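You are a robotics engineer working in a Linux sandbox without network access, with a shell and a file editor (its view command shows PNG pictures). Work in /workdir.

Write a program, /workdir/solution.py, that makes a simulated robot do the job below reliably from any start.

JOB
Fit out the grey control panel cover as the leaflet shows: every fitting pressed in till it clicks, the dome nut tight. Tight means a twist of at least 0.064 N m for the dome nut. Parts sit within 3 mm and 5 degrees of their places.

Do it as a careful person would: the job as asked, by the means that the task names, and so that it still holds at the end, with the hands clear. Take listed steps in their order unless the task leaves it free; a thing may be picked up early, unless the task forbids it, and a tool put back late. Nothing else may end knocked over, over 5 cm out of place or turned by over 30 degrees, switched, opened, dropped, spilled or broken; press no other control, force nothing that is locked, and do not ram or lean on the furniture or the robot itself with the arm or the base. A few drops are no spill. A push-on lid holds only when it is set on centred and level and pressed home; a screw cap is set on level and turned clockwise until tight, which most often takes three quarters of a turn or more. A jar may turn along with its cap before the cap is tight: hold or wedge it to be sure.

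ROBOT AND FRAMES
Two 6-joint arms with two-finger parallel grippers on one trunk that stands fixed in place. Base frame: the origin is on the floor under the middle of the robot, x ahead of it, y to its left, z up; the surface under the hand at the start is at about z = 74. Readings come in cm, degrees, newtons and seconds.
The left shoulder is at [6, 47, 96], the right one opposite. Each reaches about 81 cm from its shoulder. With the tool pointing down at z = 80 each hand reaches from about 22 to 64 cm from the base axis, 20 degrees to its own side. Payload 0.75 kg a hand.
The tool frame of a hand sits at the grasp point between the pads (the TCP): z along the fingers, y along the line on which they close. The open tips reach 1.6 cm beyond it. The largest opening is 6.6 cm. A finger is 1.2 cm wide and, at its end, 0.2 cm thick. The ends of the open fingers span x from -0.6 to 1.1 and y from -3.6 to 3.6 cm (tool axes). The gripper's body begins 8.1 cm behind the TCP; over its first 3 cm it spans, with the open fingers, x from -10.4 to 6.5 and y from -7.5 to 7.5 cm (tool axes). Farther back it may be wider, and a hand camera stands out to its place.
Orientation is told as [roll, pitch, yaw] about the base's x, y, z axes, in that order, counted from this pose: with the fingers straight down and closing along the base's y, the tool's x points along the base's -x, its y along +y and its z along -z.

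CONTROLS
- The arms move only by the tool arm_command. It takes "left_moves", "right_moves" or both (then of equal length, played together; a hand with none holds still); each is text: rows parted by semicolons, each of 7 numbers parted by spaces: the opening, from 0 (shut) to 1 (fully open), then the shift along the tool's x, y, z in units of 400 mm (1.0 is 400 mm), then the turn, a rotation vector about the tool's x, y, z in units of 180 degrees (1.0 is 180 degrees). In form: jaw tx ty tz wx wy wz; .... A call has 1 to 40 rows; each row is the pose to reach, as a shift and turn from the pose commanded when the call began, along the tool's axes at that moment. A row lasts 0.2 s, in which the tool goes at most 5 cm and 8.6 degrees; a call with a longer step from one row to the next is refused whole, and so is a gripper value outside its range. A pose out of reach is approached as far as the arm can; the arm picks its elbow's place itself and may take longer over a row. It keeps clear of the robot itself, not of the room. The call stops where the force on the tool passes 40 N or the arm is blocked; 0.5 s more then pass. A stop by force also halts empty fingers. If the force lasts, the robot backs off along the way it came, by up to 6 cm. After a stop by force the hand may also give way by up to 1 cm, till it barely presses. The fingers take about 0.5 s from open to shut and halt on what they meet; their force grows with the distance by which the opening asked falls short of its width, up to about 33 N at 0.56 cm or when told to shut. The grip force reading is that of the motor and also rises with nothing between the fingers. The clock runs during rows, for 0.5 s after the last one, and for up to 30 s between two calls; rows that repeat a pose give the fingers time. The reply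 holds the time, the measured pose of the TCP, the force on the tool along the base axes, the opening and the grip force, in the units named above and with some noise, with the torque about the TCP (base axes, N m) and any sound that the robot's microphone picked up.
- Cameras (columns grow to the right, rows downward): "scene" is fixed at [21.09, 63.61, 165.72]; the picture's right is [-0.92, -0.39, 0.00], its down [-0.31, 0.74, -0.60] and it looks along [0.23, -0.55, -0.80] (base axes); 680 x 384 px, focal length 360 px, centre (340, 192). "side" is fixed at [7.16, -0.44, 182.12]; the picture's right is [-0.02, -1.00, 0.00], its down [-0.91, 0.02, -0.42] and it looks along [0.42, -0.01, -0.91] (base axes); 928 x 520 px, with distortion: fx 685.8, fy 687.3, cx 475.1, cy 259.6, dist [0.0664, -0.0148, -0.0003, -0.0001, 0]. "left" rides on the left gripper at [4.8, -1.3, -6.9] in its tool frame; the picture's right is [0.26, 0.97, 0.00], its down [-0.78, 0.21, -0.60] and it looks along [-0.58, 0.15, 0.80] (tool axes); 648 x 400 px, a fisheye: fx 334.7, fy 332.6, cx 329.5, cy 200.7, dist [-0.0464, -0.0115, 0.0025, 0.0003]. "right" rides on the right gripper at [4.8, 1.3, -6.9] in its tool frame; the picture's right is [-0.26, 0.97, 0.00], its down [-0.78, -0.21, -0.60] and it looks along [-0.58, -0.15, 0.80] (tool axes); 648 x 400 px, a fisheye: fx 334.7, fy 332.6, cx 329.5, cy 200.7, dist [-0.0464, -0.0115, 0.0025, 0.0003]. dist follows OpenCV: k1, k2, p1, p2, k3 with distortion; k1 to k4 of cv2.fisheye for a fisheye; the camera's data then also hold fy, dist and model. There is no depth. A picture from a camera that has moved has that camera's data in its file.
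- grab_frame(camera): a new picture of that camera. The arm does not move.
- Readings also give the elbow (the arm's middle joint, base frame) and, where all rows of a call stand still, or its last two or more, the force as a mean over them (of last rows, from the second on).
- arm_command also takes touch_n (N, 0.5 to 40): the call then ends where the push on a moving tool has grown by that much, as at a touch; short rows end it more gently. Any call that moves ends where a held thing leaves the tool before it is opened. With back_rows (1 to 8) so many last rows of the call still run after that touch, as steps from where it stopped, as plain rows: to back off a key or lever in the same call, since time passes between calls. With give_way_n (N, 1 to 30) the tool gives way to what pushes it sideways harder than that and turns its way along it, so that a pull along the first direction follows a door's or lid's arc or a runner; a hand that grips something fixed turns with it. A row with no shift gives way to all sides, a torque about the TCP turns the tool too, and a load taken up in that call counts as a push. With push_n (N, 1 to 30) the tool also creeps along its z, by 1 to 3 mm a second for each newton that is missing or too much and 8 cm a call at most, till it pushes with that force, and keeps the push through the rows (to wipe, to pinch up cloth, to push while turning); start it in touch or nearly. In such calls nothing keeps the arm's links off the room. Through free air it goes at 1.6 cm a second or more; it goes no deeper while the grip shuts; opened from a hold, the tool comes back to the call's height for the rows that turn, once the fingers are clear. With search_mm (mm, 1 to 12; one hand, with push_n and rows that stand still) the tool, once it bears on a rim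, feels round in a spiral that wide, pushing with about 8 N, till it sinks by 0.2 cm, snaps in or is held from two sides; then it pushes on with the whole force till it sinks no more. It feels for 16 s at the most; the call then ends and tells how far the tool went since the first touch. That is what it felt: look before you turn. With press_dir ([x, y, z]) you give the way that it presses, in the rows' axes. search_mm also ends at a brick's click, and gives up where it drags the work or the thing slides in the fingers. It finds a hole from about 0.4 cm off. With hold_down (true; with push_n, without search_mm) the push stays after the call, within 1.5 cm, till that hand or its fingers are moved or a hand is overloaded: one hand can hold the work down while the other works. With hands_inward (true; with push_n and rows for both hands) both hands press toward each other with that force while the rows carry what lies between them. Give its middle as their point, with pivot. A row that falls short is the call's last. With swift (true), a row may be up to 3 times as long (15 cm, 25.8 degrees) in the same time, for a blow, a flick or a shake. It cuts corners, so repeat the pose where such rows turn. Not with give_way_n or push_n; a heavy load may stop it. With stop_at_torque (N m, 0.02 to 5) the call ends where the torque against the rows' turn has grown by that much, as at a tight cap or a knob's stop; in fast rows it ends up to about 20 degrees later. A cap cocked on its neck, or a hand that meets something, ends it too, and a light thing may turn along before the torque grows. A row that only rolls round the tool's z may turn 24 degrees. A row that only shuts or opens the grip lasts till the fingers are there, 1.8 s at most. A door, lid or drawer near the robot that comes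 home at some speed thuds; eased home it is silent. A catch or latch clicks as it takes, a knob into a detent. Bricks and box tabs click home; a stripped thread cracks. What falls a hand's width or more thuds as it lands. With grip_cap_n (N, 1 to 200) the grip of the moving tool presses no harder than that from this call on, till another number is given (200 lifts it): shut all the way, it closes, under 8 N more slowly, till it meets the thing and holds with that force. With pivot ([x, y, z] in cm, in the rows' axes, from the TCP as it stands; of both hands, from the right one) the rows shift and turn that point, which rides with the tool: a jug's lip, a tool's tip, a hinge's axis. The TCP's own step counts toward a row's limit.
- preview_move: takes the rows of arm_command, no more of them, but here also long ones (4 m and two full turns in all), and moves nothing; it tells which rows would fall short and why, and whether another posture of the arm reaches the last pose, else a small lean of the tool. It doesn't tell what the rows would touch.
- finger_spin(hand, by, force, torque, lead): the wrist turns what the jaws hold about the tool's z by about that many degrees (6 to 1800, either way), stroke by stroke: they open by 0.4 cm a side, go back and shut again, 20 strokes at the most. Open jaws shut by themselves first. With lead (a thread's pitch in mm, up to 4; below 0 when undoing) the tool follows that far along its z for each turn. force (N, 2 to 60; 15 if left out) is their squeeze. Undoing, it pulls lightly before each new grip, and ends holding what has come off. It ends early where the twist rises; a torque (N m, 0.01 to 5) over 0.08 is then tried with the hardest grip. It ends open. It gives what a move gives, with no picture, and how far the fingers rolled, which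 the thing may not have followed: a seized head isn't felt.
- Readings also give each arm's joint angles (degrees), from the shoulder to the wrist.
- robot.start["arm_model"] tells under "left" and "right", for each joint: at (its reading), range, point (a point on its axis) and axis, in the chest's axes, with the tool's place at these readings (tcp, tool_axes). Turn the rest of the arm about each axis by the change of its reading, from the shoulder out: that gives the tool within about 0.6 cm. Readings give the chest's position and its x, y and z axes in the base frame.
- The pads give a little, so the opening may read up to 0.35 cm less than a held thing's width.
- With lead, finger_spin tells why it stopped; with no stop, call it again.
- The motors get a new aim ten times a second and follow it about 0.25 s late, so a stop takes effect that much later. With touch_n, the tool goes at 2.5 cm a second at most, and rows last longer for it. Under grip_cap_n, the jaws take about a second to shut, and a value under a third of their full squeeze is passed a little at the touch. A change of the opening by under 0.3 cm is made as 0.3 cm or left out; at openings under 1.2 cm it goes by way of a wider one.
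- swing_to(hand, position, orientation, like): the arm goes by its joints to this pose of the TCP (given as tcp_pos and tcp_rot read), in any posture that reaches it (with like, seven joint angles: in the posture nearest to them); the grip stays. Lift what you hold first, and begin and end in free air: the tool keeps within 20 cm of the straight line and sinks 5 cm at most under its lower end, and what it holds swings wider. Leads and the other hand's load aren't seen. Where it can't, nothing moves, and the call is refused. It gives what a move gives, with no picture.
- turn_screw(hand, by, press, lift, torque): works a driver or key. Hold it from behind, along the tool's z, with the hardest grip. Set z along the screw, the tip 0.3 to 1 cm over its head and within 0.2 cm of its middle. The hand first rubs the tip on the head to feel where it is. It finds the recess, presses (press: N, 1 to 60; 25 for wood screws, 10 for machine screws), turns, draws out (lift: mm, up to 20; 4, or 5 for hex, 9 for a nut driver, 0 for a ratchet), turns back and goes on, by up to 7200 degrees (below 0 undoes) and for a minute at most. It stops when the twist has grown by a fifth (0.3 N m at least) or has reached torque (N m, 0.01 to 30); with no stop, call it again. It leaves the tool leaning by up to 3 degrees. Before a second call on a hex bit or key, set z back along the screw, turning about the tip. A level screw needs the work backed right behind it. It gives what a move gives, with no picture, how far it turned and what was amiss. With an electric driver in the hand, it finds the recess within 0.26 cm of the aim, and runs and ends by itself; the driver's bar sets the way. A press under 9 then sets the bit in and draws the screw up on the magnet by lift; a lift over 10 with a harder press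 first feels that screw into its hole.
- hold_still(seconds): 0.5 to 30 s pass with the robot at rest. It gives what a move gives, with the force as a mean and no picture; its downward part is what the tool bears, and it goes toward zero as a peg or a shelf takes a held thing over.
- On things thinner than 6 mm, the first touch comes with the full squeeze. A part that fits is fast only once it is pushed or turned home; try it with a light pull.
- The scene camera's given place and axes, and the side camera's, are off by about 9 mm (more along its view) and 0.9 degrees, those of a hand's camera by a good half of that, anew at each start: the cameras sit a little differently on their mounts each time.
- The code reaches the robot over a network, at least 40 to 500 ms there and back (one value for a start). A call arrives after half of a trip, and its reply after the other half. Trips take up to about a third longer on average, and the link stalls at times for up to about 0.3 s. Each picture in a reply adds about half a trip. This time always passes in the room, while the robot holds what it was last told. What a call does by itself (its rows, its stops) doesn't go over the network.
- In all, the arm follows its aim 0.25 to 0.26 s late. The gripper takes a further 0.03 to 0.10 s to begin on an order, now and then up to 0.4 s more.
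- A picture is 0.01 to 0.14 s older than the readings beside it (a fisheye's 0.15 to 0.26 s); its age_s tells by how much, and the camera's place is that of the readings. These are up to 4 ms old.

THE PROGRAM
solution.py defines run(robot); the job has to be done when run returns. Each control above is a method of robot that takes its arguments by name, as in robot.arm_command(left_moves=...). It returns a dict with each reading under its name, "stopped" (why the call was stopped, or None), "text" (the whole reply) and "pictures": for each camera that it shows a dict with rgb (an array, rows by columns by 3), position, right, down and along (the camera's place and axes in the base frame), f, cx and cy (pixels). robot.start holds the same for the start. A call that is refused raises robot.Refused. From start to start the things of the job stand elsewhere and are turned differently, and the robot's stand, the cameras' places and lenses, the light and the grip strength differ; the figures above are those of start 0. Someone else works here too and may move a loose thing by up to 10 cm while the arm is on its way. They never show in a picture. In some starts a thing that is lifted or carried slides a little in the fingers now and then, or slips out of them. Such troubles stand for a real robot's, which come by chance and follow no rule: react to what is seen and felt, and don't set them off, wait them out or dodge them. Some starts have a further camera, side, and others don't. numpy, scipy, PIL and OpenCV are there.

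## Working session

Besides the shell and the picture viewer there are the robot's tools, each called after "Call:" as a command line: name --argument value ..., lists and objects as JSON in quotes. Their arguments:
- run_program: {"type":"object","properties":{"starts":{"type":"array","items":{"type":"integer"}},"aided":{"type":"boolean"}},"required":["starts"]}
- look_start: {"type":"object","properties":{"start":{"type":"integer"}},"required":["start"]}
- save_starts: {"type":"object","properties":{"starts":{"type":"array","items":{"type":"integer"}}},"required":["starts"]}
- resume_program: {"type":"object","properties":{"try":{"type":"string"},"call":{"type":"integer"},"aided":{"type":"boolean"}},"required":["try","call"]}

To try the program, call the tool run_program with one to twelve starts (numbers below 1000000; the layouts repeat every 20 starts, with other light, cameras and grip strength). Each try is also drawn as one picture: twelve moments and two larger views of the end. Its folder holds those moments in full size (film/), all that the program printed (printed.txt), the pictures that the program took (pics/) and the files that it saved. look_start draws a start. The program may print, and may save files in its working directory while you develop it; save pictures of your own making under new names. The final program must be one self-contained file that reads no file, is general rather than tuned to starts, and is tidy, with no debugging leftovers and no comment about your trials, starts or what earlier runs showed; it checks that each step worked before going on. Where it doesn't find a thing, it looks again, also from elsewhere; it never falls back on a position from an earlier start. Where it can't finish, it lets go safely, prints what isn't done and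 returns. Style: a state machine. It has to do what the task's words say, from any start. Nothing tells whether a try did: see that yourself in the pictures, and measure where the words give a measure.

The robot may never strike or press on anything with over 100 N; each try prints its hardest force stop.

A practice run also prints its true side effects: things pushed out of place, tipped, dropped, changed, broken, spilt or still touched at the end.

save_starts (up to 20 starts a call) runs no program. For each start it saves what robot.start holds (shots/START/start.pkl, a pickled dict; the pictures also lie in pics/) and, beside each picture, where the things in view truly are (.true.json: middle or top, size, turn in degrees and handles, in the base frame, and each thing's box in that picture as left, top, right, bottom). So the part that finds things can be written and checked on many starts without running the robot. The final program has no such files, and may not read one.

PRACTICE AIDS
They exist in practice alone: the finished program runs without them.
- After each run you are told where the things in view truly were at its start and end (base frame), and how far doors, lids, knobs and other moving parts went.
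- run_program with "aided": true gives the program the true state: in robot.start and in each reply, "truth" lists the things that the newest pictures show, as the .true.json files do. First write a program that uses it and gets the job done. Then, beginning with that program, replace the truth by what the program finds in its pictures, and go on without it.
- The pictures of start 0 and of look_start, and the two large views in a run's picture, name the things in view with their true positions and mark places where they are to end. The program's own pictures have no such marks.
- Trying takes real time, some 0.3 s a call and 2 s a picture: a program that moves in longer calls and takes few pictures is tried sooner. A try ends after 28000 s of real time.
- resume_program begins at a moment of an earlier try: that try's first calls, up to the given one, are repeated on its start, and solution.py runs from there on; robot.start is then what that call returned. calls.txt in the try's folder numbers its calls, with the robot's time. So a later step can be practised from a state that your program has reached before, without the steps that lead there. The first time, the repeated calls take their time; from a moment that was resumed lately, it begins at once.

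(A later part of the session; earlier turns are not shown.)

View /workdir/v/all_side.png

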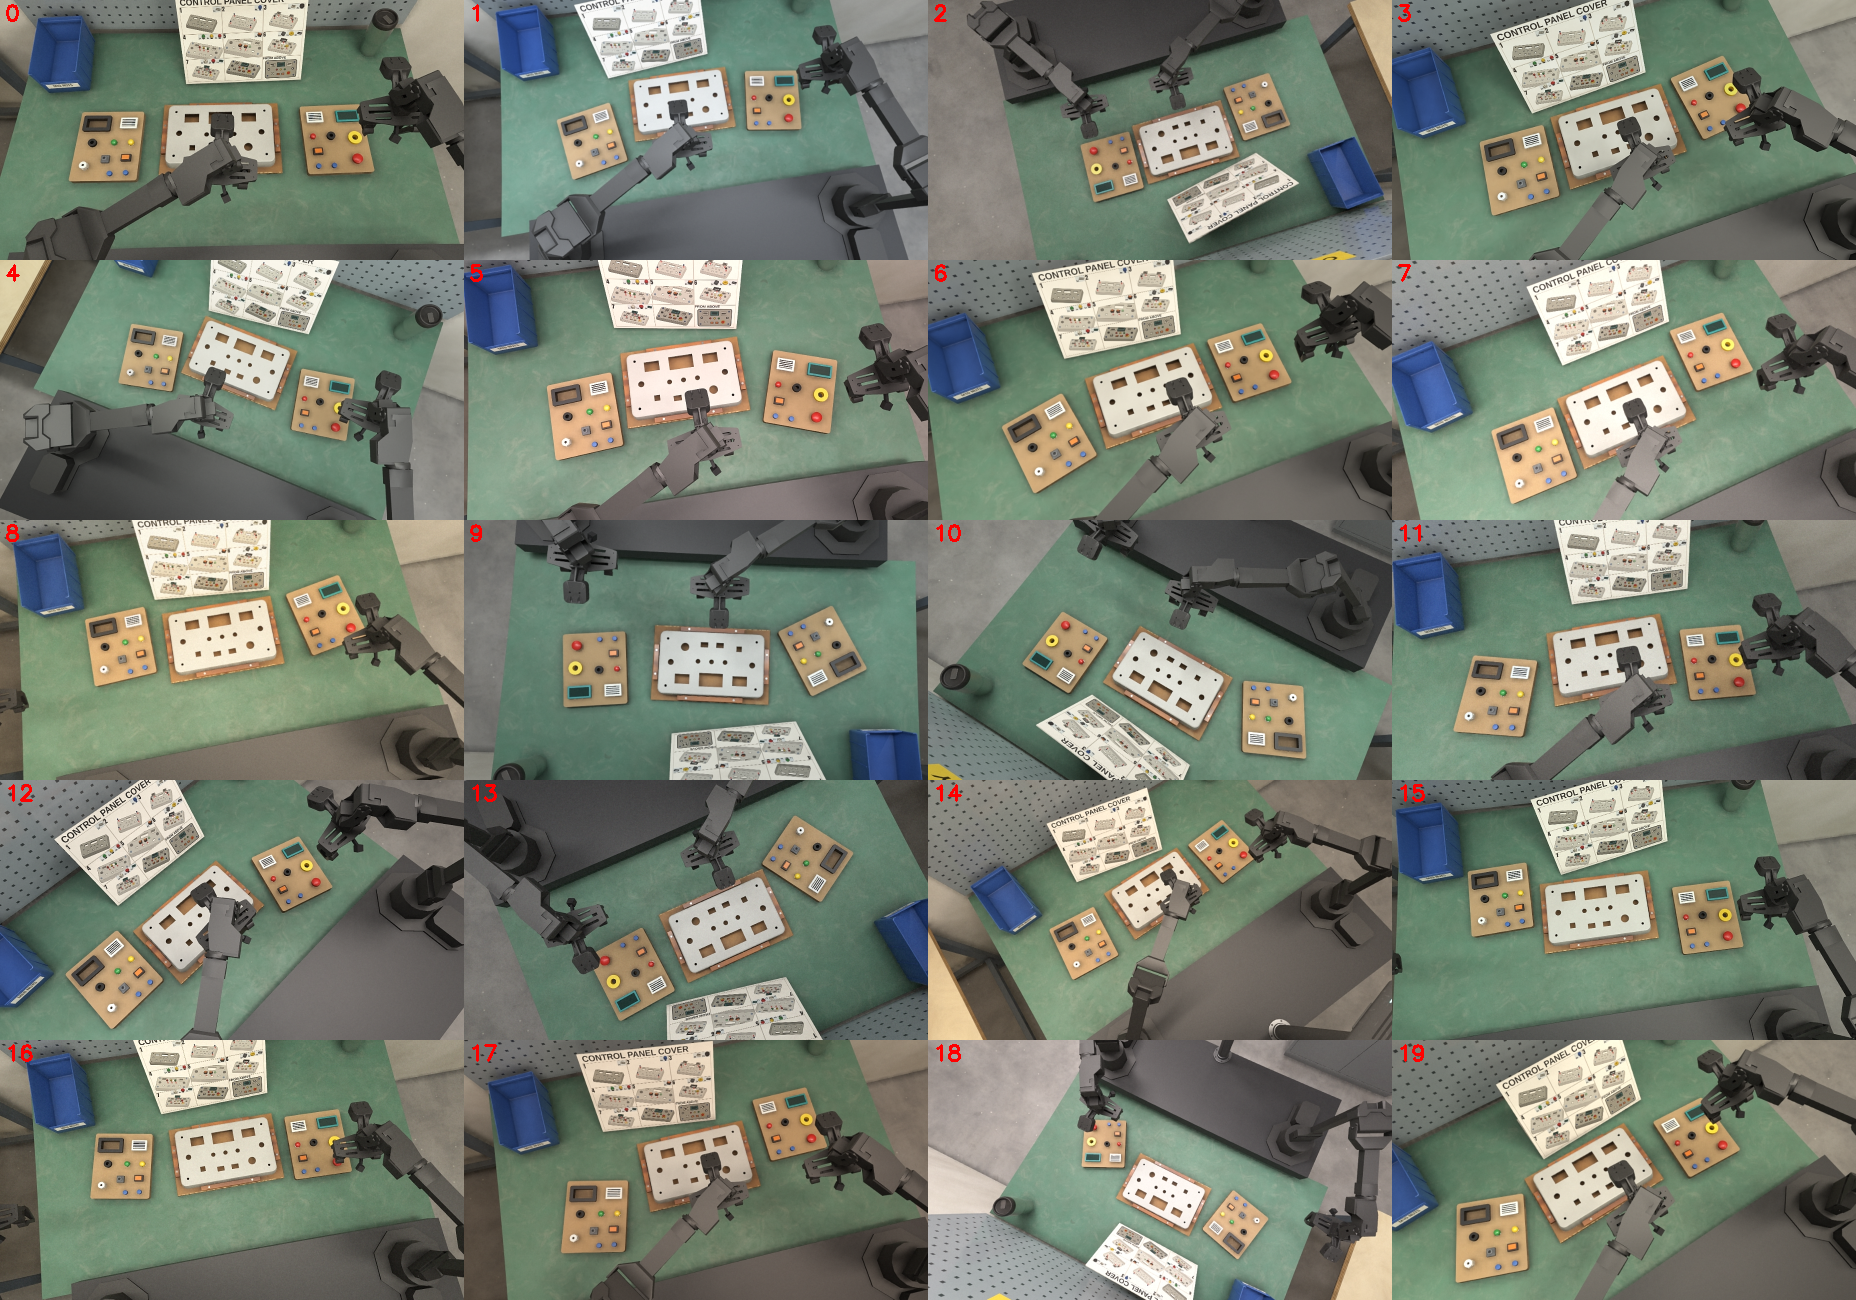

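View /workdir/v/leaf.png

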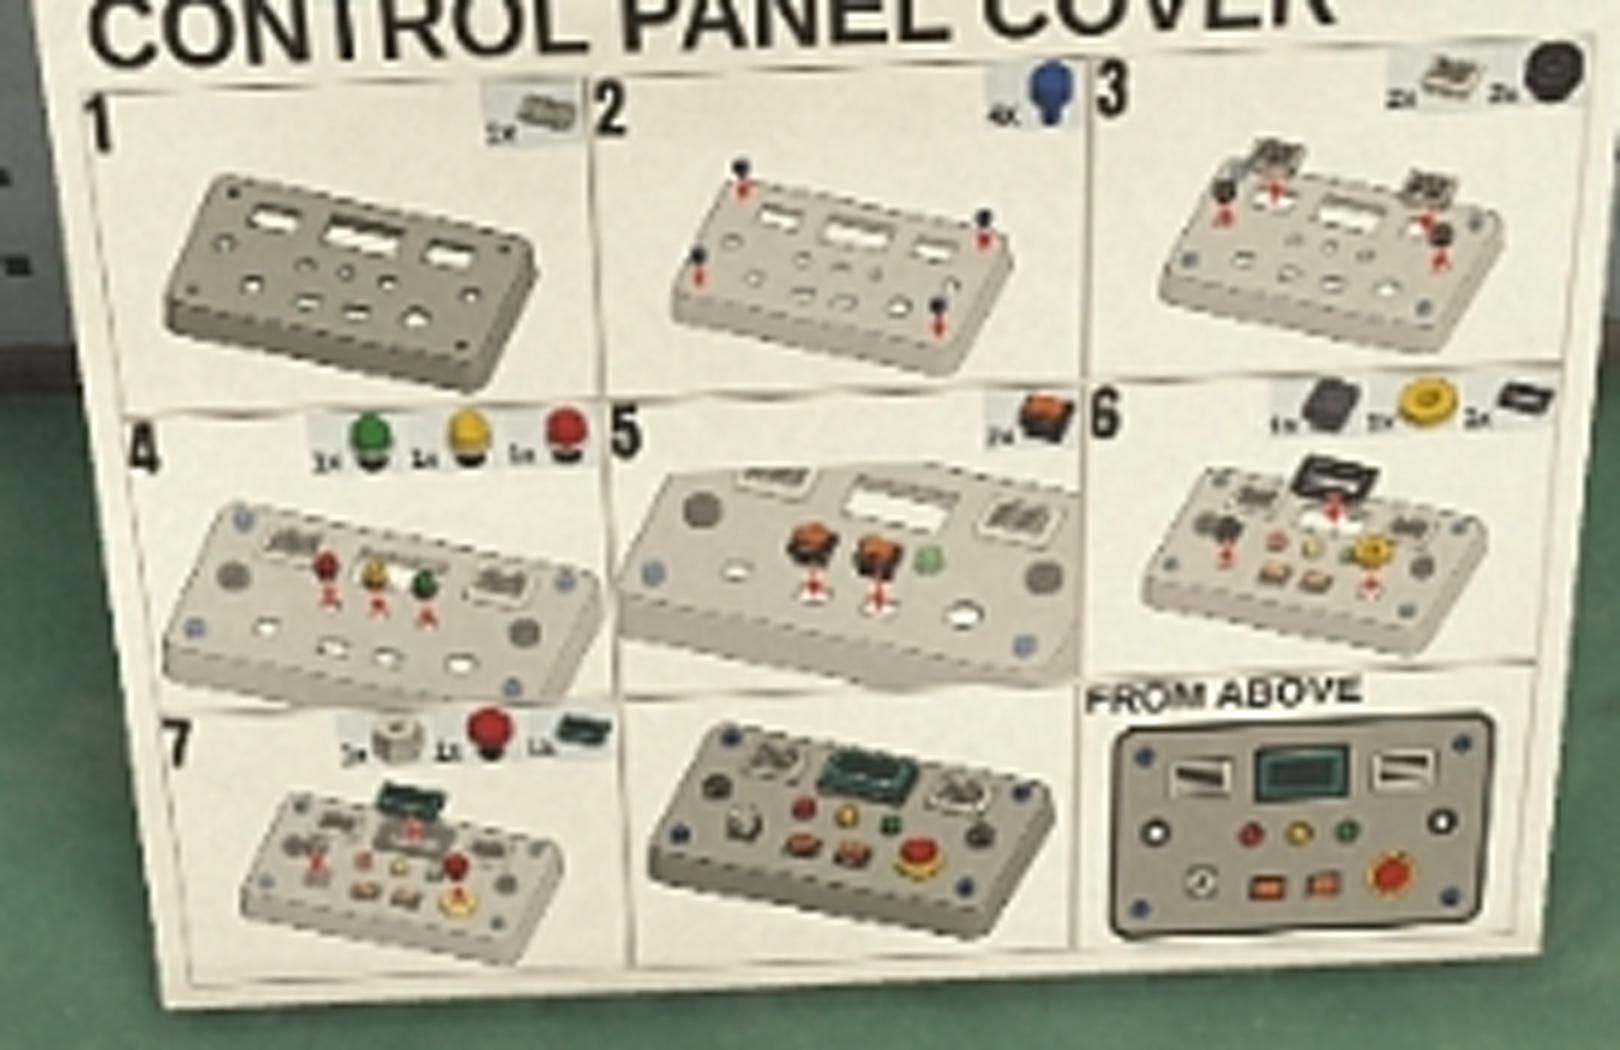

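```bash
cd /workdir; python3 -c "
import json,glob,numpy as np
for i in range(20):
    T={}
    for f in glob.glob(f'shots/{i}/pics/*.true.json'):
        for t in json.load(open(f))['things']:
            T[(t['name'],tuple(t['centre']))]=t
    print(i,len(T),sorted(set(k[0] for k in T)) if i<2 else '')
    L=[t for t in T.values() if t['centre'][1]>5]; R=[t for t in T.values() if t['centre'][1]<5]
    for side in (L,R):
        g=[t for t in side if t['name']=='vent grille']
        if not g: print('   no grille'); continue
        g=g[0]; a=np.radians(g['yaw']+90); Rm=np.array([[np.cos(a),np.sin(a)],[-np.sin(a),np.cos(a)]])
        print('   ',g['centre'],g['yaw'],' '.join('%s(%.1f,%.1f|%d)'%(t['name'].split()[-1][:4],*(Rm@(np.array(t['centre'][:2])-g['centre'][:2])),t['yaw']-g['yaw']) for t in sorted(side,key=lambda t:(t['name'],t['centre'][1]))))
"
```

```text
0 16 ['cable gland', 'display bezel', 'lamp lens', 'push key', 'push rivet', 'rubber grommet', 'stop collar', 'vent grille']
    [58.4, 35.9, 76.2] -90.0 glan(-12.7,6.1|0) beze(0.0,10.5|0) lens(-7.1,-1.4|0) lens(-7.0,4.1|0) key(-12.4,-0.4|0) rive(-17.4,-0.9|0) rive(-17.5,4.1|0) grom(-7.0,11.1|0) gril(0.0,0.0|0)
    [59.4, -27.0, 76.2] -89.0 lens(-7.1,1.5|0) key(-12.3,0.4|0) rive(-17.3,-4.1|0) rive(-17.4,0.9|0) grom(-7.0,-4.5|0) coll(-7.9,-12.3|0) gril(0.0,0.0|0)
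1 16 ['cable gland', 'display bezel', 'lamp lens', 'push key', 'push rivet', 'rubber grommet', 'stop collar', 'vent grille']
    [52.0, 36.5, 76.2] -79.0 glan(-12.7,5.9|0) beze(0.0,10.5|0) lens(-6.9,-1.6|0) lens(-7.0,3.9|0) key(-12.2,-0.6|0) rive(-17.2,-1.1|0) rive(-17.5,3.8|0) grom(-7.0,10.9|0) gril(0.0,0.0|0)
    [57.2, -26.3, 76.2] -98.0 lens(-7.0,1.5|0) key(-12.3,0.6|0) rive(-17.3,-3.8|0) rive(-17.3,1.1|0) grom(-7.1,-4.4|0) coll(-8.1,-12.1|0) gril(0.0,0.0|0)
2 16 
    [55.5, 32.7, 76.2] -88.0 glan(-12.8,6.1|0) beze(-0.0,10.5|0) lens(-7.1,-1.5|0) lens(-7.1,4.0|0) key(-12.3,-0.5|0) rive(-17.3,-1.0|0) rive(-17.6,4.0|0) grom(-7.1,11.1|0) gril(0.0,0.0|0)
    [62.2, -21.4, 76.2] -91.0 lens(-6.9,1.5|0) key(-12.3,0.4|0) rive(-17.2,-4.1|0) rive(-17.2,0.9|0) grom(-6.9,-4.5|0) coll(-7.9,-12.2|0) gril(0.0,0.0|0)
3 16 
    [59.3, 32.3, 76.2] -92.0 glan(-12.7,6.0|0) beze(0.0,10.5|0) lens(-7.0,-1.5|0) lens(-6.9,4.0|0) key(-12.3,-0.5|0) rive(-17.3,-1.0|0) rive(-17.4,4.0|0) grom(-7.0,11.0|0) gril(0.0,0.0|0)
    [62.3, -23.4, 76.2] -83.0 lens(-7.0,1.5|0) key(-12.2,0.5|0) rive(-17.3,-3.9|0) rive(-17.3,1.0|0) grom(-7.0,-4.5|0) coll(-8.0,-12.2|0) gril(0.0,0.0|0)
4 16 
    [50.4, 33.7, 76.2] -77.0 glan(-12.7,6.0|0) beze(0.1,10.5|0) lens(-7.0,-1.6|0) lens(-7.0,4.0|0) key(-12.2,-0.6|0) rive(-17.3,-1.0|0) rive(-17.4,4.0|0) grom(-6.9,10.9|0) gril(0.0,0.0|0)
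    [55.9, -24.0, 76.2] -80.0 lens(-7.1,1.4|0) key(-12.3,0.4|0) rive(-17.3,-4.2|0) rive(-17.3,0.9|0) grom(-7.0,-4.6|0) coll(-7.9,-12.2|0) gril(0.0,0.0|0)
5 16 
    [54.7, 32.5, 76.2] -86.0 glan(-12.7,6.0|0) beze(0.0,10.4|0) lens(-7.0,-1.5|0) lens(-7.0,4.0|0) key(-12.3,-0.5|0) rive(-17.3,-1.0|0) rive(-17.5,3.9|0) grom(-6.9,11.0|0) gril(0.0,0.0|0)
    [53.2, -28.7, 76.2] -109.0 lens(-7.0,1.5|0) key(-12.3,0.4|0) rive(-17.2,-4.0|0) rive(-17.2,0.9|0) grom(-7.0,-4.5|0) coll(-7.9,-12.3|0) gril(0.0,0.0|0)
6 16 
    [57.7, 36.6, 76.2] -77.0 glan(-12.6,6.2|0) beze(0.1,10.6|0) lens(-7.0,-1.4|0) lens(-7.0,4.1|0) key(-12.3,-0.3|0) rive(-17.3,-0.8|0) rive(-17.5,4.2|0) grom(-6.9,11.1|0) gril(0.0,0.0|0)
    [60.2, -23.9, 76.2] -91.0 lens(-6.9,1.6|0) key(-12.3,0.6|0) rive(-17.3,-3.9|0) rive(-17.2,1.1|0) grom(-7.0,-4.4|0) coll(-8.0,-12.1|0) gril(0.0,0.0|0)
7 16 
    [59.0, 31.6, 76.2] -92.0 glan(-12.7,6.0|0) beze(-0.1,10.5|0) lens(-7.1,-1.5|0) lens(-7.0,4.0|0) key(-12.3,-0.6|0) rive(-17.3,-1.1|0) rive(-17.5,3.9|0) grom(-7.1,11.0|0) gril(0.0,0.0|0)
    [68.5, -25.1, 76.2] -93.0 lens(-7.0,1.5|0) key(-12.3,0.6|0) rive(-17.3,-3.9|0) rive(-17.4,1.1|0) grom(-7.1,-4.5|0) coll(-8.1,-12.1|0) gril(0.0,0.0|0)
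8 16 
    [64.5, 34.8, 76.2] -87.0 glan(-12.7,6.0|0) beze(-0.0,10.5|0) lens(-7.0,-1.5|0) lens(-7.0,4.0|0) key(-12.2,-0.6|0) rive(-17.3,-1.1|0) rive(-17.5,3.9|0) grom(-7.0,11.0|0) gril(0.0,0.0|0)
    [61.4, -25.7, 76.2] -79.0 lens(-6.9,1.6|0) key(-12.2,0.5|0) rive(-17.3,-4.0|0) rive(-17.3,1.0|0) grom(-7.0,-4.5|0) coll(-8.0,-12.2|0) gril(0.0,0.0|0)
9 16 
    [56.3, 40.7, 76.2] -61.0 glan(-12.6,6.1|0) beze(0.1,10.5|0) lens(-7.0,-1.5|0) lens(-6.9,4.1|0) key(-12.2,-0.4|0) rive(-17.3,-0.9|0) rive(-17.4,4.1|0) grom(-6.9,11.0|0) gril(0.0,0.0|0)
    [63.4, -27.4, 76.2] -84.0 lens(-7.1,1.5|0) key(-12.3,0.6|0) rive(-17.4,-3.9|0) rive(-17.4,1.1|0) grom(-7.1,-4.4|0) coll(-8.1,-12.1|0) gril(0.0,0.0|0)
10 16 
    [55.7, 41.1, 76.2] -65.0 glan(-12.8,6.0|0) beze(-0.2,10.6|0) lens(-7.0,-1.6|0) lens(-7.1,4.0|0) key(-12.3,-0.6|0) rive(-17.3,-1.1|0) rive(-17.6,3.9|0) grom(-7.1,10.9|0) gril(0.0,0.0|0)
    [70.9, -27.0, 76.2] -91.0 lens(-7.0,1.4|0) key(-12.3,0.4|0) rive(-17.3,-4.2|0) rive(-17.3,0.8|0) grom(-7.0,-4.6|0) coll(-8.0,-12.2|0) gril(0.0,0.0|0)
11 16 
    [53.1, 34.3, 76.2] -106.0 glan(-12.6,5.9|0) beze(0.0,10.5|0) lens(-6.9,-1.6|0) lens(-7.0,3.9|0) key(-12.2,-0.5|0) rive(-17.3,-1.0|0) rive(-17.5,3.9|0) grom(-7.0,11.0|0) gril(0.0,0.0|0)
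    [53.2, -24.0, 76.2] -96.0 lens(-7.0,1.5|0) key(-12.3,0.4|0) rive(-17.3,-4.1|0) rive(-17.3,0.9|0) grom(-7.0,-4.6|0) coll(-8.0,-12.2|0) gril(0.0,0.0|0)
12 16 
    [65.1, 32.9, 76.2] -89.0 glan(-12.7,5.9|0) beze(-0.0,10.5|0) lens(-7.0,-1.6|0) lens(-7.0,3.9|0) key(-12.3,-0.6|0) rive(-17.3,-1.0|0) rive(-17.5,4.0|0) grom(-7.0,10.9|0) gril(0.0,0.0|0)
    [51.2, -27.7, 76.2] -107.0 lens(-7.0,1.6|0) key(-12.3,0.6|0) rive(-17.3,-3.8|0) rive(-17.3,1.2|0) grom(-7.0,-4.4|0) coll(-8.1,-12.1|0) gril(0.0,0.0|0)
13 16 
    [53.3, 39.4, 76.2] -58.0 glan(-12.7,6.1|0) beze(0.1,10.5|0) lens(-7.0,-1.4|0) lens(-7.0,4.0|0) key(-12.3,-0.4|0) rive(-17.3,-0.9|0) rive(-17.5,4.1|0) grom(-6.9,11.0|0) gril(0.0,0.0|0)
    [62.2, -24.6, 76.2] -86.0 lens(-7.0,1.5|0) key(-12.3,0.5|0) rive(-17.3,-4.1|0) rive(-17.4,0.9|0) grom(-7.0,-4.5|0) coll(-8.0,-12.3|0) gril(0.0,0.0|0)
14 16 
    [58.8, 36.8, 76.2] -96.0 glan(-12.7,5.9|0) beze(0.0,10.5|0) lens(-7.0,-1.6|0) lens(-6.9,3.9|0) key(-12.2,-0.7|0) rive(-17.3,-1.2|0) rive(-17.5,3.8|0) grom(-7.0,10.9|0) gril(0.0,0.0|0)
    [59.4, -24.3, 76.2] -86.0 lens(-7.0,1.5|0) key(-12.4,0.5|0) rive(-17.3,-4.0|0) rive(-17.4,1.0|0) grom(-7.0,-4.5|0) coll(-8.1,-12.2|0) gril(0.0,0.0|0)
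15 16 
    [70.0, 33.2, 76.2] -88.0 glan(-12.8,6.0|0) beze(-0.0,10.4|0) lens(-7.1,-1.6|0) lens(-7.1,3.9|0) key(-12.3,-0.6|0) rive(-17.3,-1.1|0) rive(-17.6,3.9|0) grom(-7.0,11.0|0) gril(0.0,0.0|0)
    [53.1, -26.9, 76.2] -91.0 lens(-7.0,1.5|0) key(-12.3,0.5|0) rive(-17.3,-4.1|0) rive(-17.3,0.9|0) grom(-7.0,-4.5|0) coll(-8.0,-12.2|0) gril(0.0,0.0|0)
16 16 
    [61.4, 36.0, 76.2] -100.0 glan(-12.7,6.1|0) beze(0.1,10.6|0) lens(-7.0,-1.4|0) lens(-6.9,4.1|0) key(-12.3,-0.4|0) rive(-17.3,-0.9|0) rive(-17.5,4.0|0) grom(-6.9,11.1|0) gril(0.0,0.0|0)
    [58.5, -23.7, 76.2] -92.0 lens(-7.0,1.5|0) key(-12.3,0.5|0) rive(-17.3,-4.1|0) rive(-17.3,0.9|0) grom(-6.9,-4.5|0) coll(-7.9,-12.3|0) gril(0.0,0.0|0)
17 16 
    [49.6, 35.7, 76.2] -103.0 glan(-12.8,5.9|0) beze(-0.1,10.5|0) lens(-7.0,-1.5|0) lens(-7.1,3.9|0) key(-12.3,-0.6|0) rive(-17.3,-1.1|0) rive(-17.5,3.9|0) grom(-7.0,10.9|0) gril(0.0,0.0|0)
    [68.0, -25.1, 76.2] -89.0 lens(-7.0,1.5|0) key(-12.3,0.6|0) rive(-17.4,-3.9|0) rive(-17.3,1.1|0) grom(-7.1,-4.5|0) coll(-8.1,-12.2|0) gril(0.0,0.0|0)
18 16 
    [56.6, 34.3, 76.2] -103.0 glan(-12.7,6.0|0) beze(0.0,10.5|0) lens(-7.0,-1.5|0) lens(-7.0,4.0|0) key(-12.3,-0.5|0) rive(-17.3,-0.9|0) rive(-17.5,4.1|0) grom(-7.0,11.0|0) gril(0.0,0.0|0)
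    [48.7, -24.4, 76.2] -64.0 lens(-7.1,1.5|0) key(-12.3,0.5|0) rive(-17.3,-4.0|0) rive(-17.3,1.0|0) grom(-7.0,-4.5|0) coll(-8.1,-12.2|0) gril(0.0,0.0|0)
19 16 
    [58.6, 33.4, 76.2] -113.0 glan(-12.6,5.9|0) beze(0.0,10.4|0) lens(-7.0,-1.5|0) lens(-7.0,4.0|0) key(-12.3,-0.5|0) rive(-17.2,-1.1|0) rive(-17.4,3.9|0) grom(-7.0,10.9|0) gril(0.0,0.0|0)
    [55.3, -27.9, 76.2] -93.0 lens(-7.0,1.5|0) key(-12.2,0.6|0) rive(-17.3,-3.9|0) rive(-17.3,1.1|0) grom(-7.0,-4.5|0) coll(-8.1,-12.1|0) gril(0.0,0.0|0)
```

```bash
cd /workdir; python3 -c "
import pickle,cv2,numpy as np
ims=[]
for i in range(20):
    s=pickle.load(open(f'shots/{i}/start.pkl','rb'))
    im=s['pictures']['scene']['rgb']
    im=cv2.resize(im,(464,260),interpolation=cv2.INTER_AREA).copy()
    cv2.putText(im,str(i),(5,20),0,0.7,(255,0,0),2)
    ims.append(im)
M=np.vstack([np.hstack(ims[r*4:r*4+4]) for r in range(5)])
cv2.imwrite('v/all_scene.png',M[:,:,::-1])
"
```

```text
(no output)
```

View /workdir/v/all_scene.png

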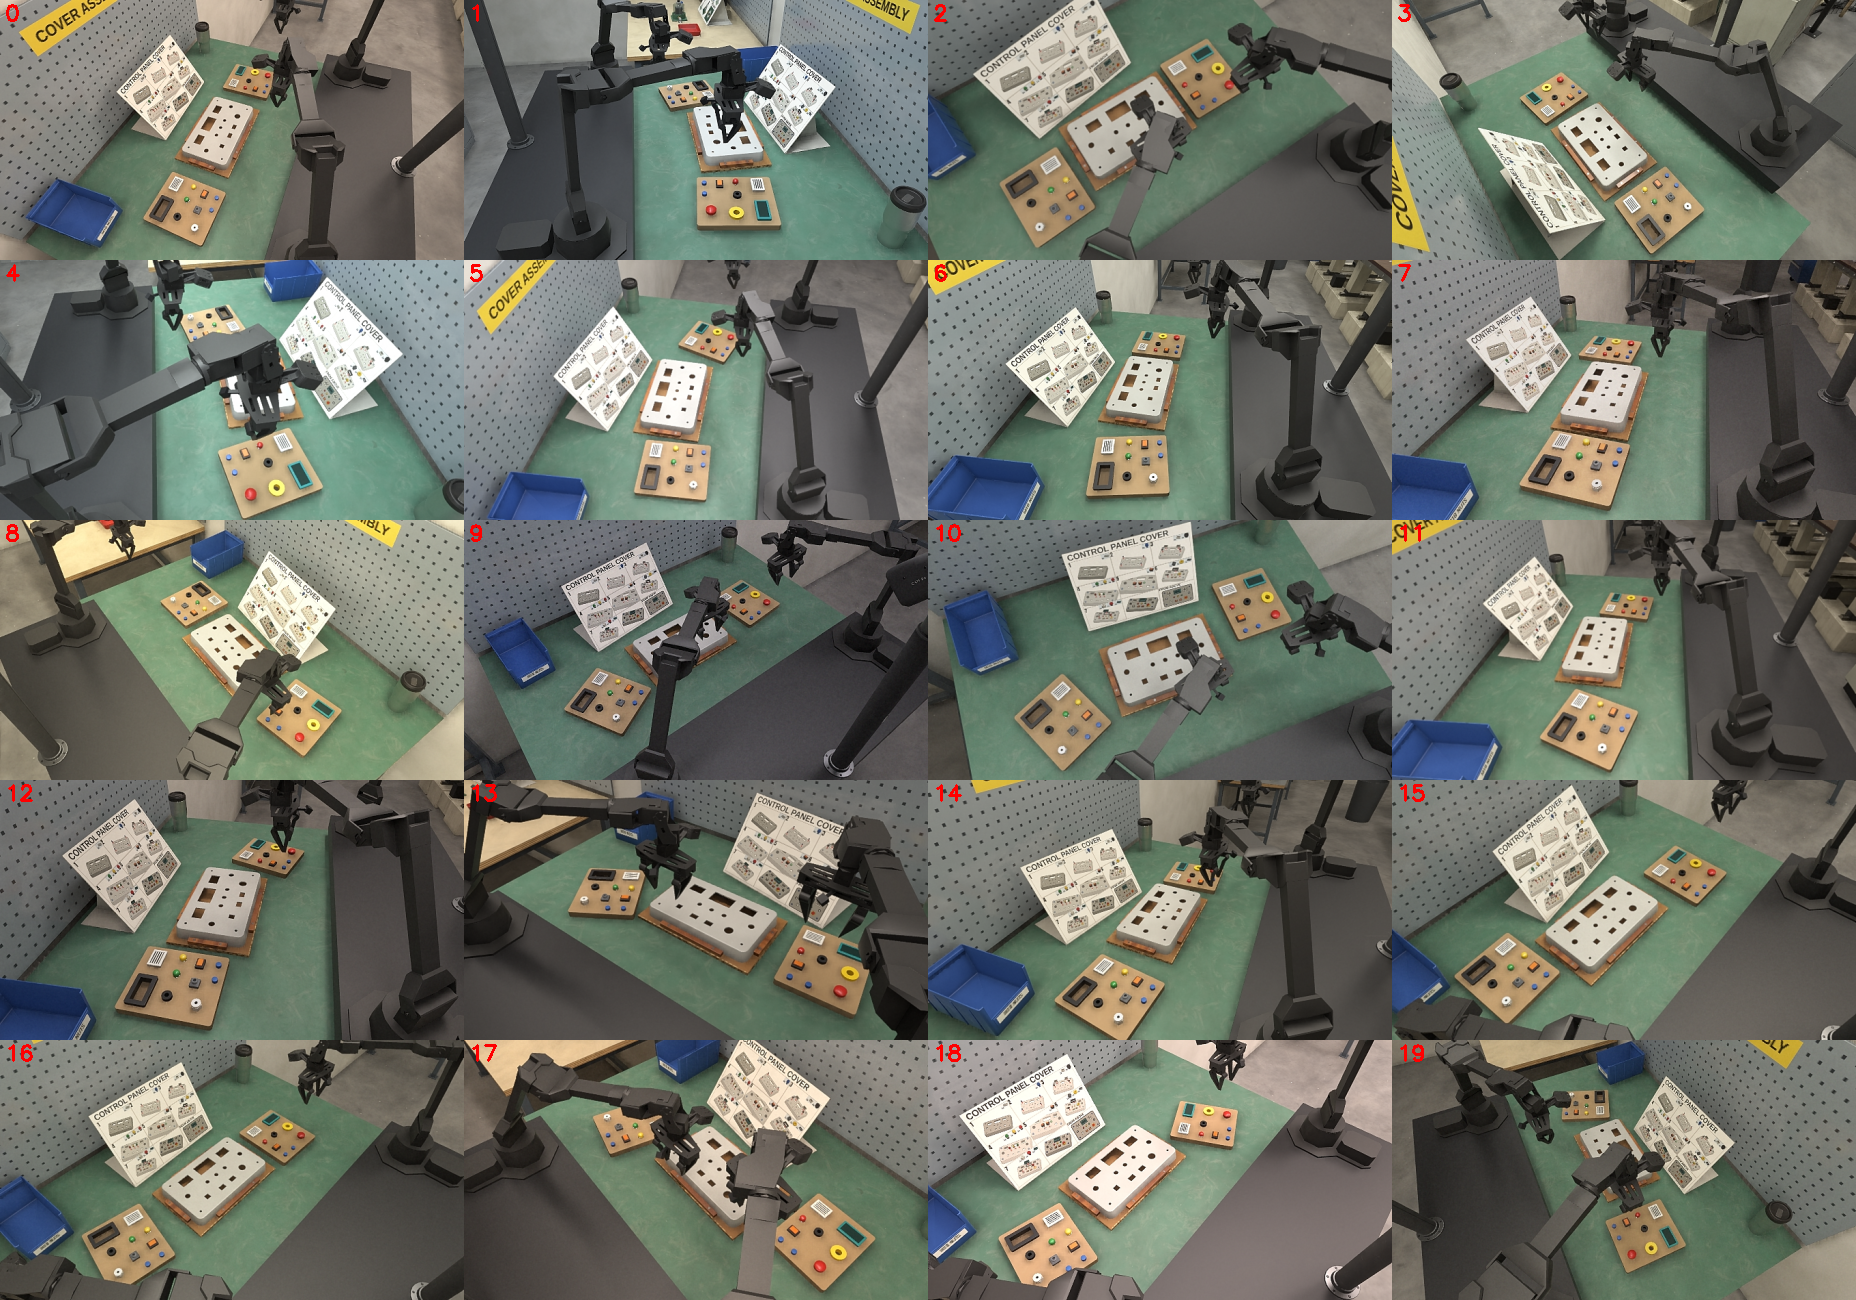

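```bash
cd /workdir; cat > cam.py <<'EOF'
import numpy as np, cv2
def project(cam, P):
    P=np.asarray(P,float); d=P-cam['position']
    x=d@np.asarray(cam['right']); y=d@np.asarray(cam['down']); z=d@np.asarray(cam['along'])
    fx=cam['f']; fy=cam.get('fy',fx); m=cam.get('model')
    if m=='fisheye':
        r=np.hypot(x,y); th=np.arctan2(r,z); k=cam['dist']; t2=th*th
        s=th*(1+t2*(k[0]+t2*(k[1]+t2*(k[2]+t2*k[3]))))/np.maximum(r,1e-9)
        a,b=x*s,y*s
    else:
        a,b=x/z,y/z
        if m=='radial':
            k1,k2,p1,p2,k3=cam['dist']; r2=a*a+b*b; s=1+r2*(k1+r2*(k2+r2*k3))
            a,b=a*s+2*p1*a*b+p2*(r2+2*a*a), b*s+p1*(r2+2*b*b)+2*p2*a*b
    return np.stack([cam['cx']+fx*a, cam['cy']+fy*b],-1)
def ortho(cam, x0,x1,y0,y1,z,res=0.1):
    xs=np.arange(x1,x0,-res); ys=np.arange(y1,y0,-res)
    X,Y=np.meshgrid(xs,ys,indexing='ij')
    uv=project(cam,np.stack([X,Y,np.full_like(X,z)],-1)).astype(np.float32)
    return cv2.remap(cam['rgb'],uv[...,0]-0.5,uv[...,1]-0.5,cv2.INTER_CUBIC)
EOF
python3 -c "
import pickle,cv2,numpy as np
from cam import *
ims=[]
for i in range(20):
    s=pickle.load(open(f'shots/{i}/start.pkl','rb'))
    im=ortho(s['pictures']['side'],62,100,-20,26,80,0.1).copy()
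    cv2.putText(im,str(i),(5,20),0,0.7,(255,0,0),2)
    ims.append(im)
M=np.vstack([np.hstack(ims[r*4:r*4+4]) for r in range(5)])
cv2.imwrite('v/all_leaf.png',M[:,:,::-1])
"
```

```text
(no output)
```

View /workdir/v/all_leaf.png

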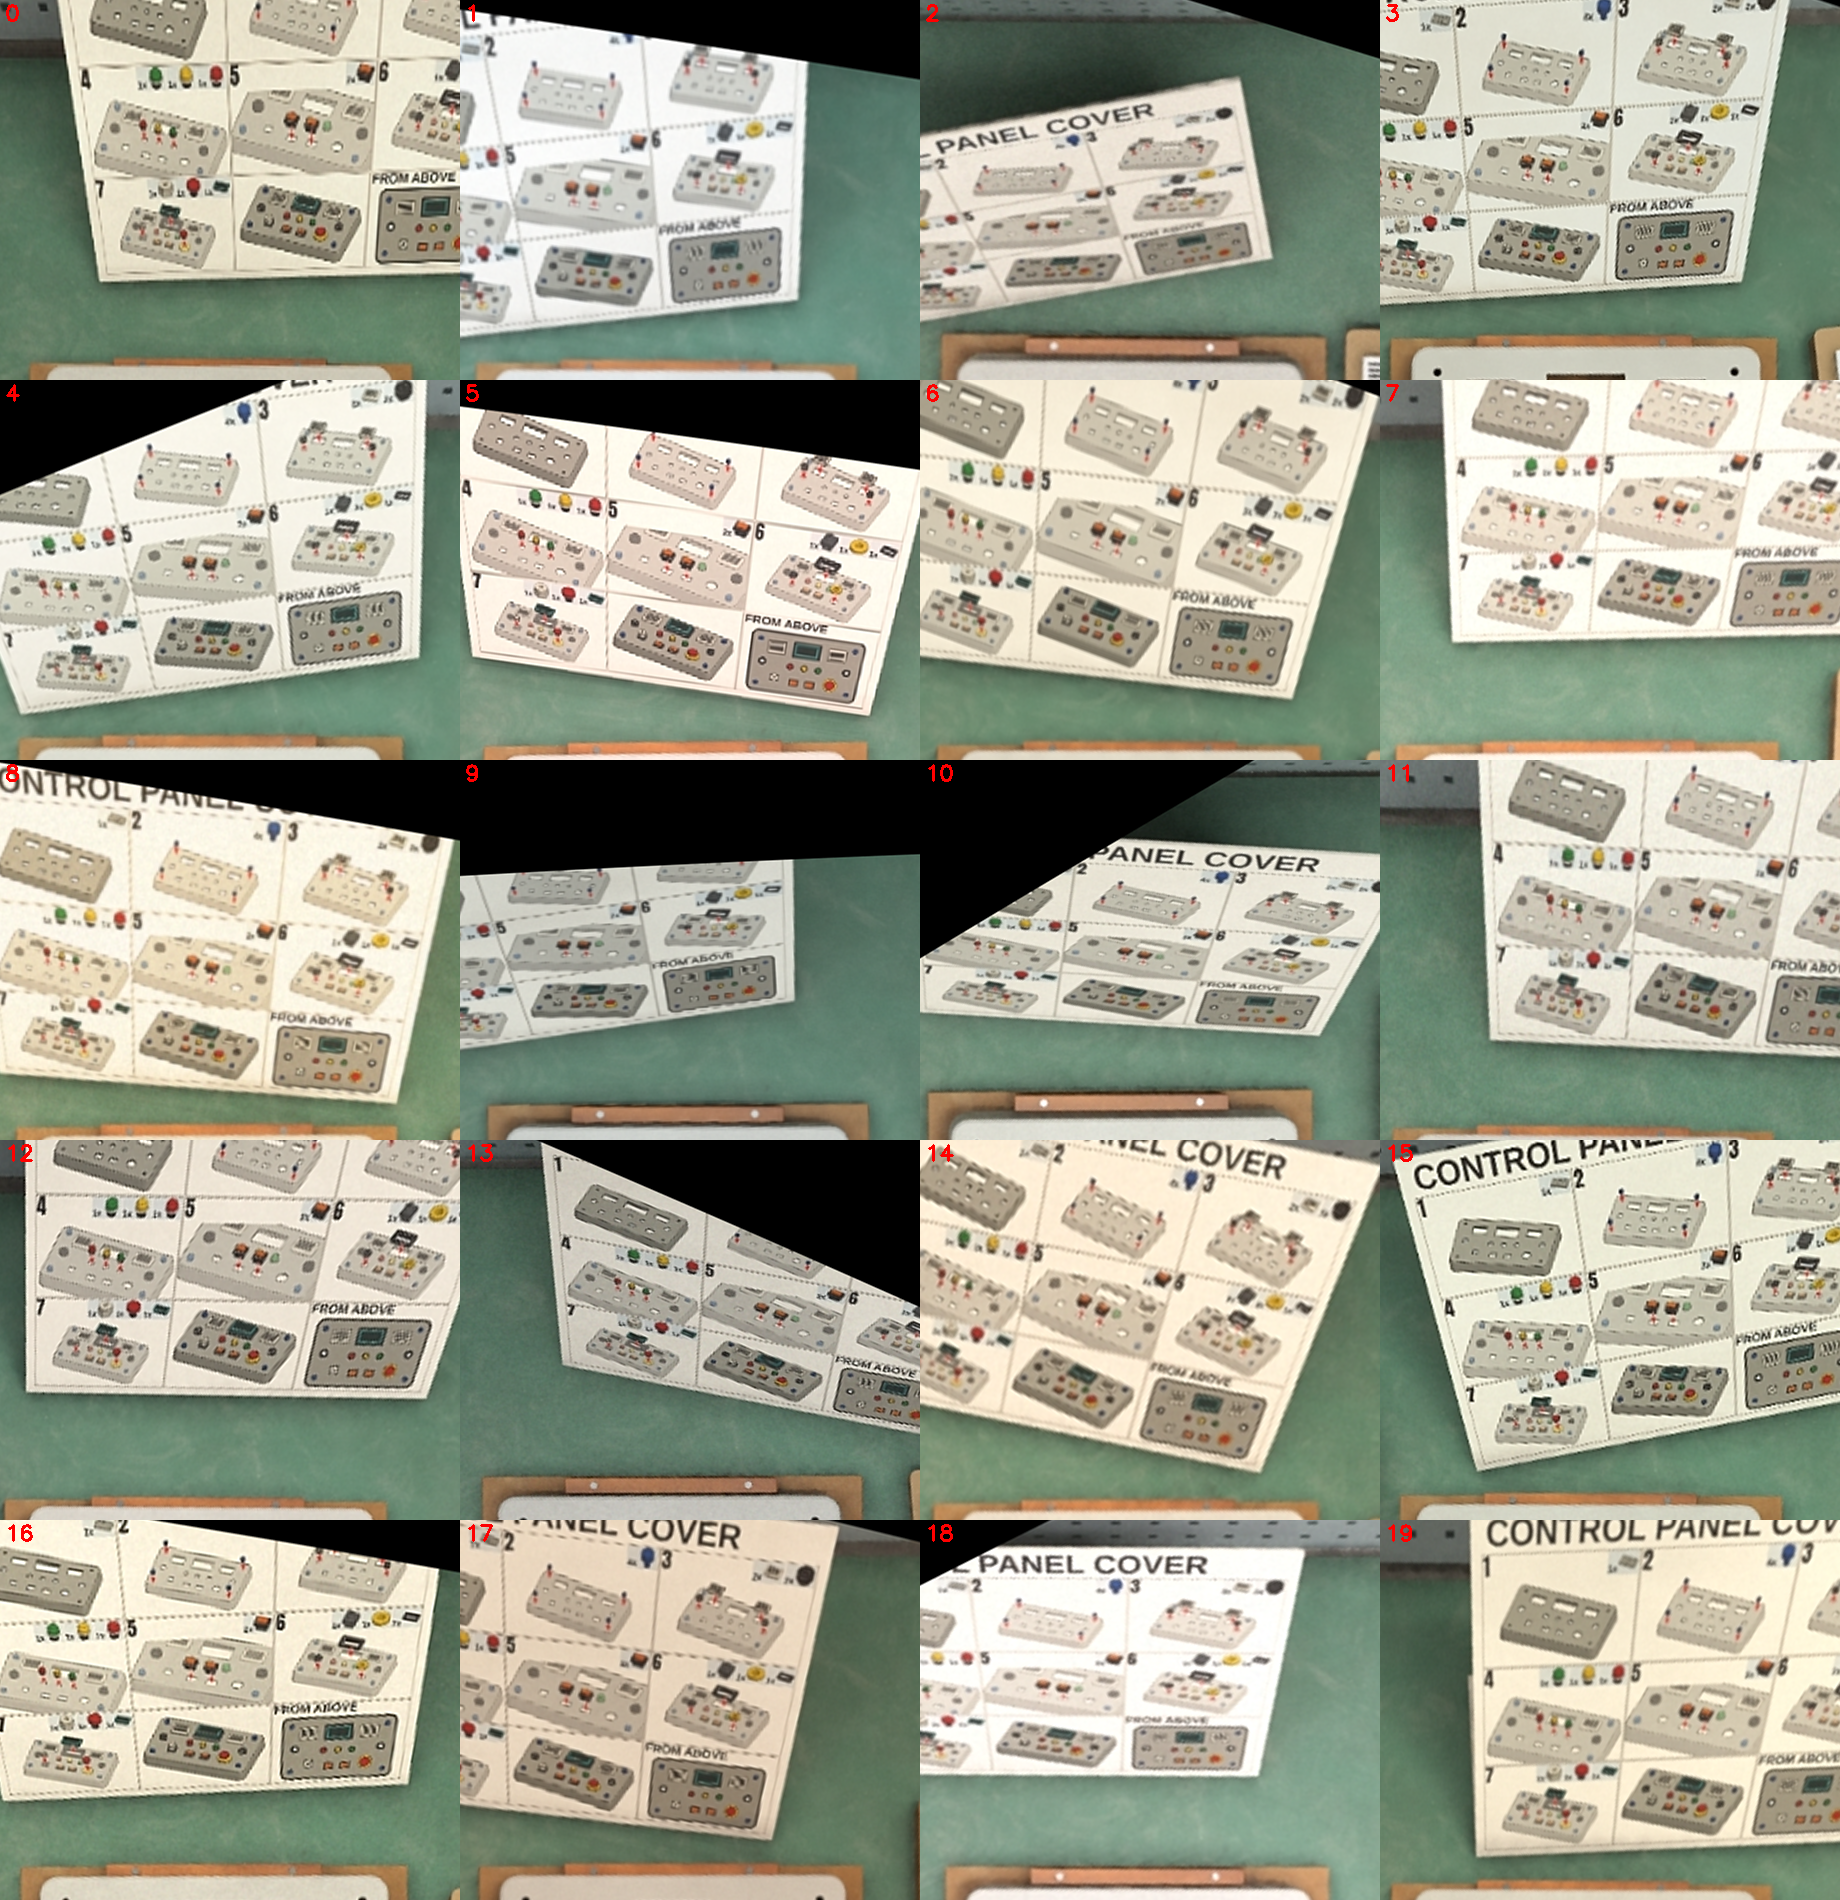

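```bash
cd /workdir; cat > solution.py <<'EOF'
import numpy as np, pickle, os, time
from scipy.spatial.transform import Rotation as Rot
R0=np.diag([-1.,1,-1])
def rpy(r): return Rot.from_euler('xyz',r,degrees=True).as_matrix()@R0
LOG=[]
def run(robot):
    print(os.getcwd(), os.listdir('.'), [a for a in dir(robot) if not a.startswith('_')])
    s=robot.start
    cmd={h:[np.array(s[h+'_tcp_pos']),rpy(s[h+'_tcp_rot'])] for h in ('left','right')}
    def move(h,p,r,jaw=1.0,**kw):
        p=np.array(p,float); R=rpy(r); p0,Rc=cmd[h]
        d=Rc.T@(p-p0); w=Rot.from_matrix(Rc.T@R).as_rotvec(degrees=True)
        n=int(max(1,np.ceil(np.linalg.norm(d)/3),np.ceil(np.linalg.norm(w)/6)))
        rows=[(jaw,*(d*k/n/40),*(w*k/n/180)) for k in list(range(1,n+1))+[n,n]]
        t=time.time()
        rep=robot.arm_command(**{h+'_moves':';'.join(' '.join('%.6f'%v for v in r_) for r_ in rows)},**kw)
        cmd[h]=[p,R]
        print(h,p,r,'->',rep[h+'_tcp_pos'],rep[h+'_tcp_rot'],rep[h+'_ft_force'],rep['time_s'],list(rep['pictures']),rep['stopped'],'%.1f'%(time.time()-t))
        LOG.append(('move',h,p,r,rep))
        return rep
    def grab(c):
        t=time.time()
        rep=robot.grab_frame(camera=c); LOG.append(('grab',c,None,None,rep)); print('grab',c,rep.get('time_s'),list(rep.keys()),'%.1f'%(time.time()-t))
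        if 'truth' in rep: print([ (t['name'],t['centre'],t['size']) for t in rep['truth']])
        return rep
    r=move('left',[48,41,90],[0,0,0]); print(r['text'])
    r=grab('left'); print(r['text'])
    move('right',[49,-33,90],[0,0,0]); grab('right')
    grab('side'); grab('scene')
    for p in ([43,46,82],[43,38,82],[52,44,82],[55,38,82]):
        move('left',p,[0,0,0]); grab('left')
    for p in ([44,-38,82],[48,-29,82],[54,-38,82]):
        move('right',p,[0,0,0]); grab('right')
    move('right',[50,-38,95],[0,0,0]);
    move('left',[50,38,95],[0,0,0]);
    for p in ([50,5,95],[46,12,86],[52,12,84],[52,0,84],[46,0,86]):
        move('left',p,[0,0,0]); grab('left')
    move('left',[50,5,95],[0,0,0])
    for jaw in (0.75,0.5,0.25,0.0):
        move('left',[50,5,95],[0,0,0],jaw); grab('left')
    move('left',[60,5,95],[0,-15,0]); grab('left')
    move('left',[50,30,95],[0,0,0])
    pickle.dump(LOG,open('log.pkl','wb'))
EOF
```

```text
(no output)
```

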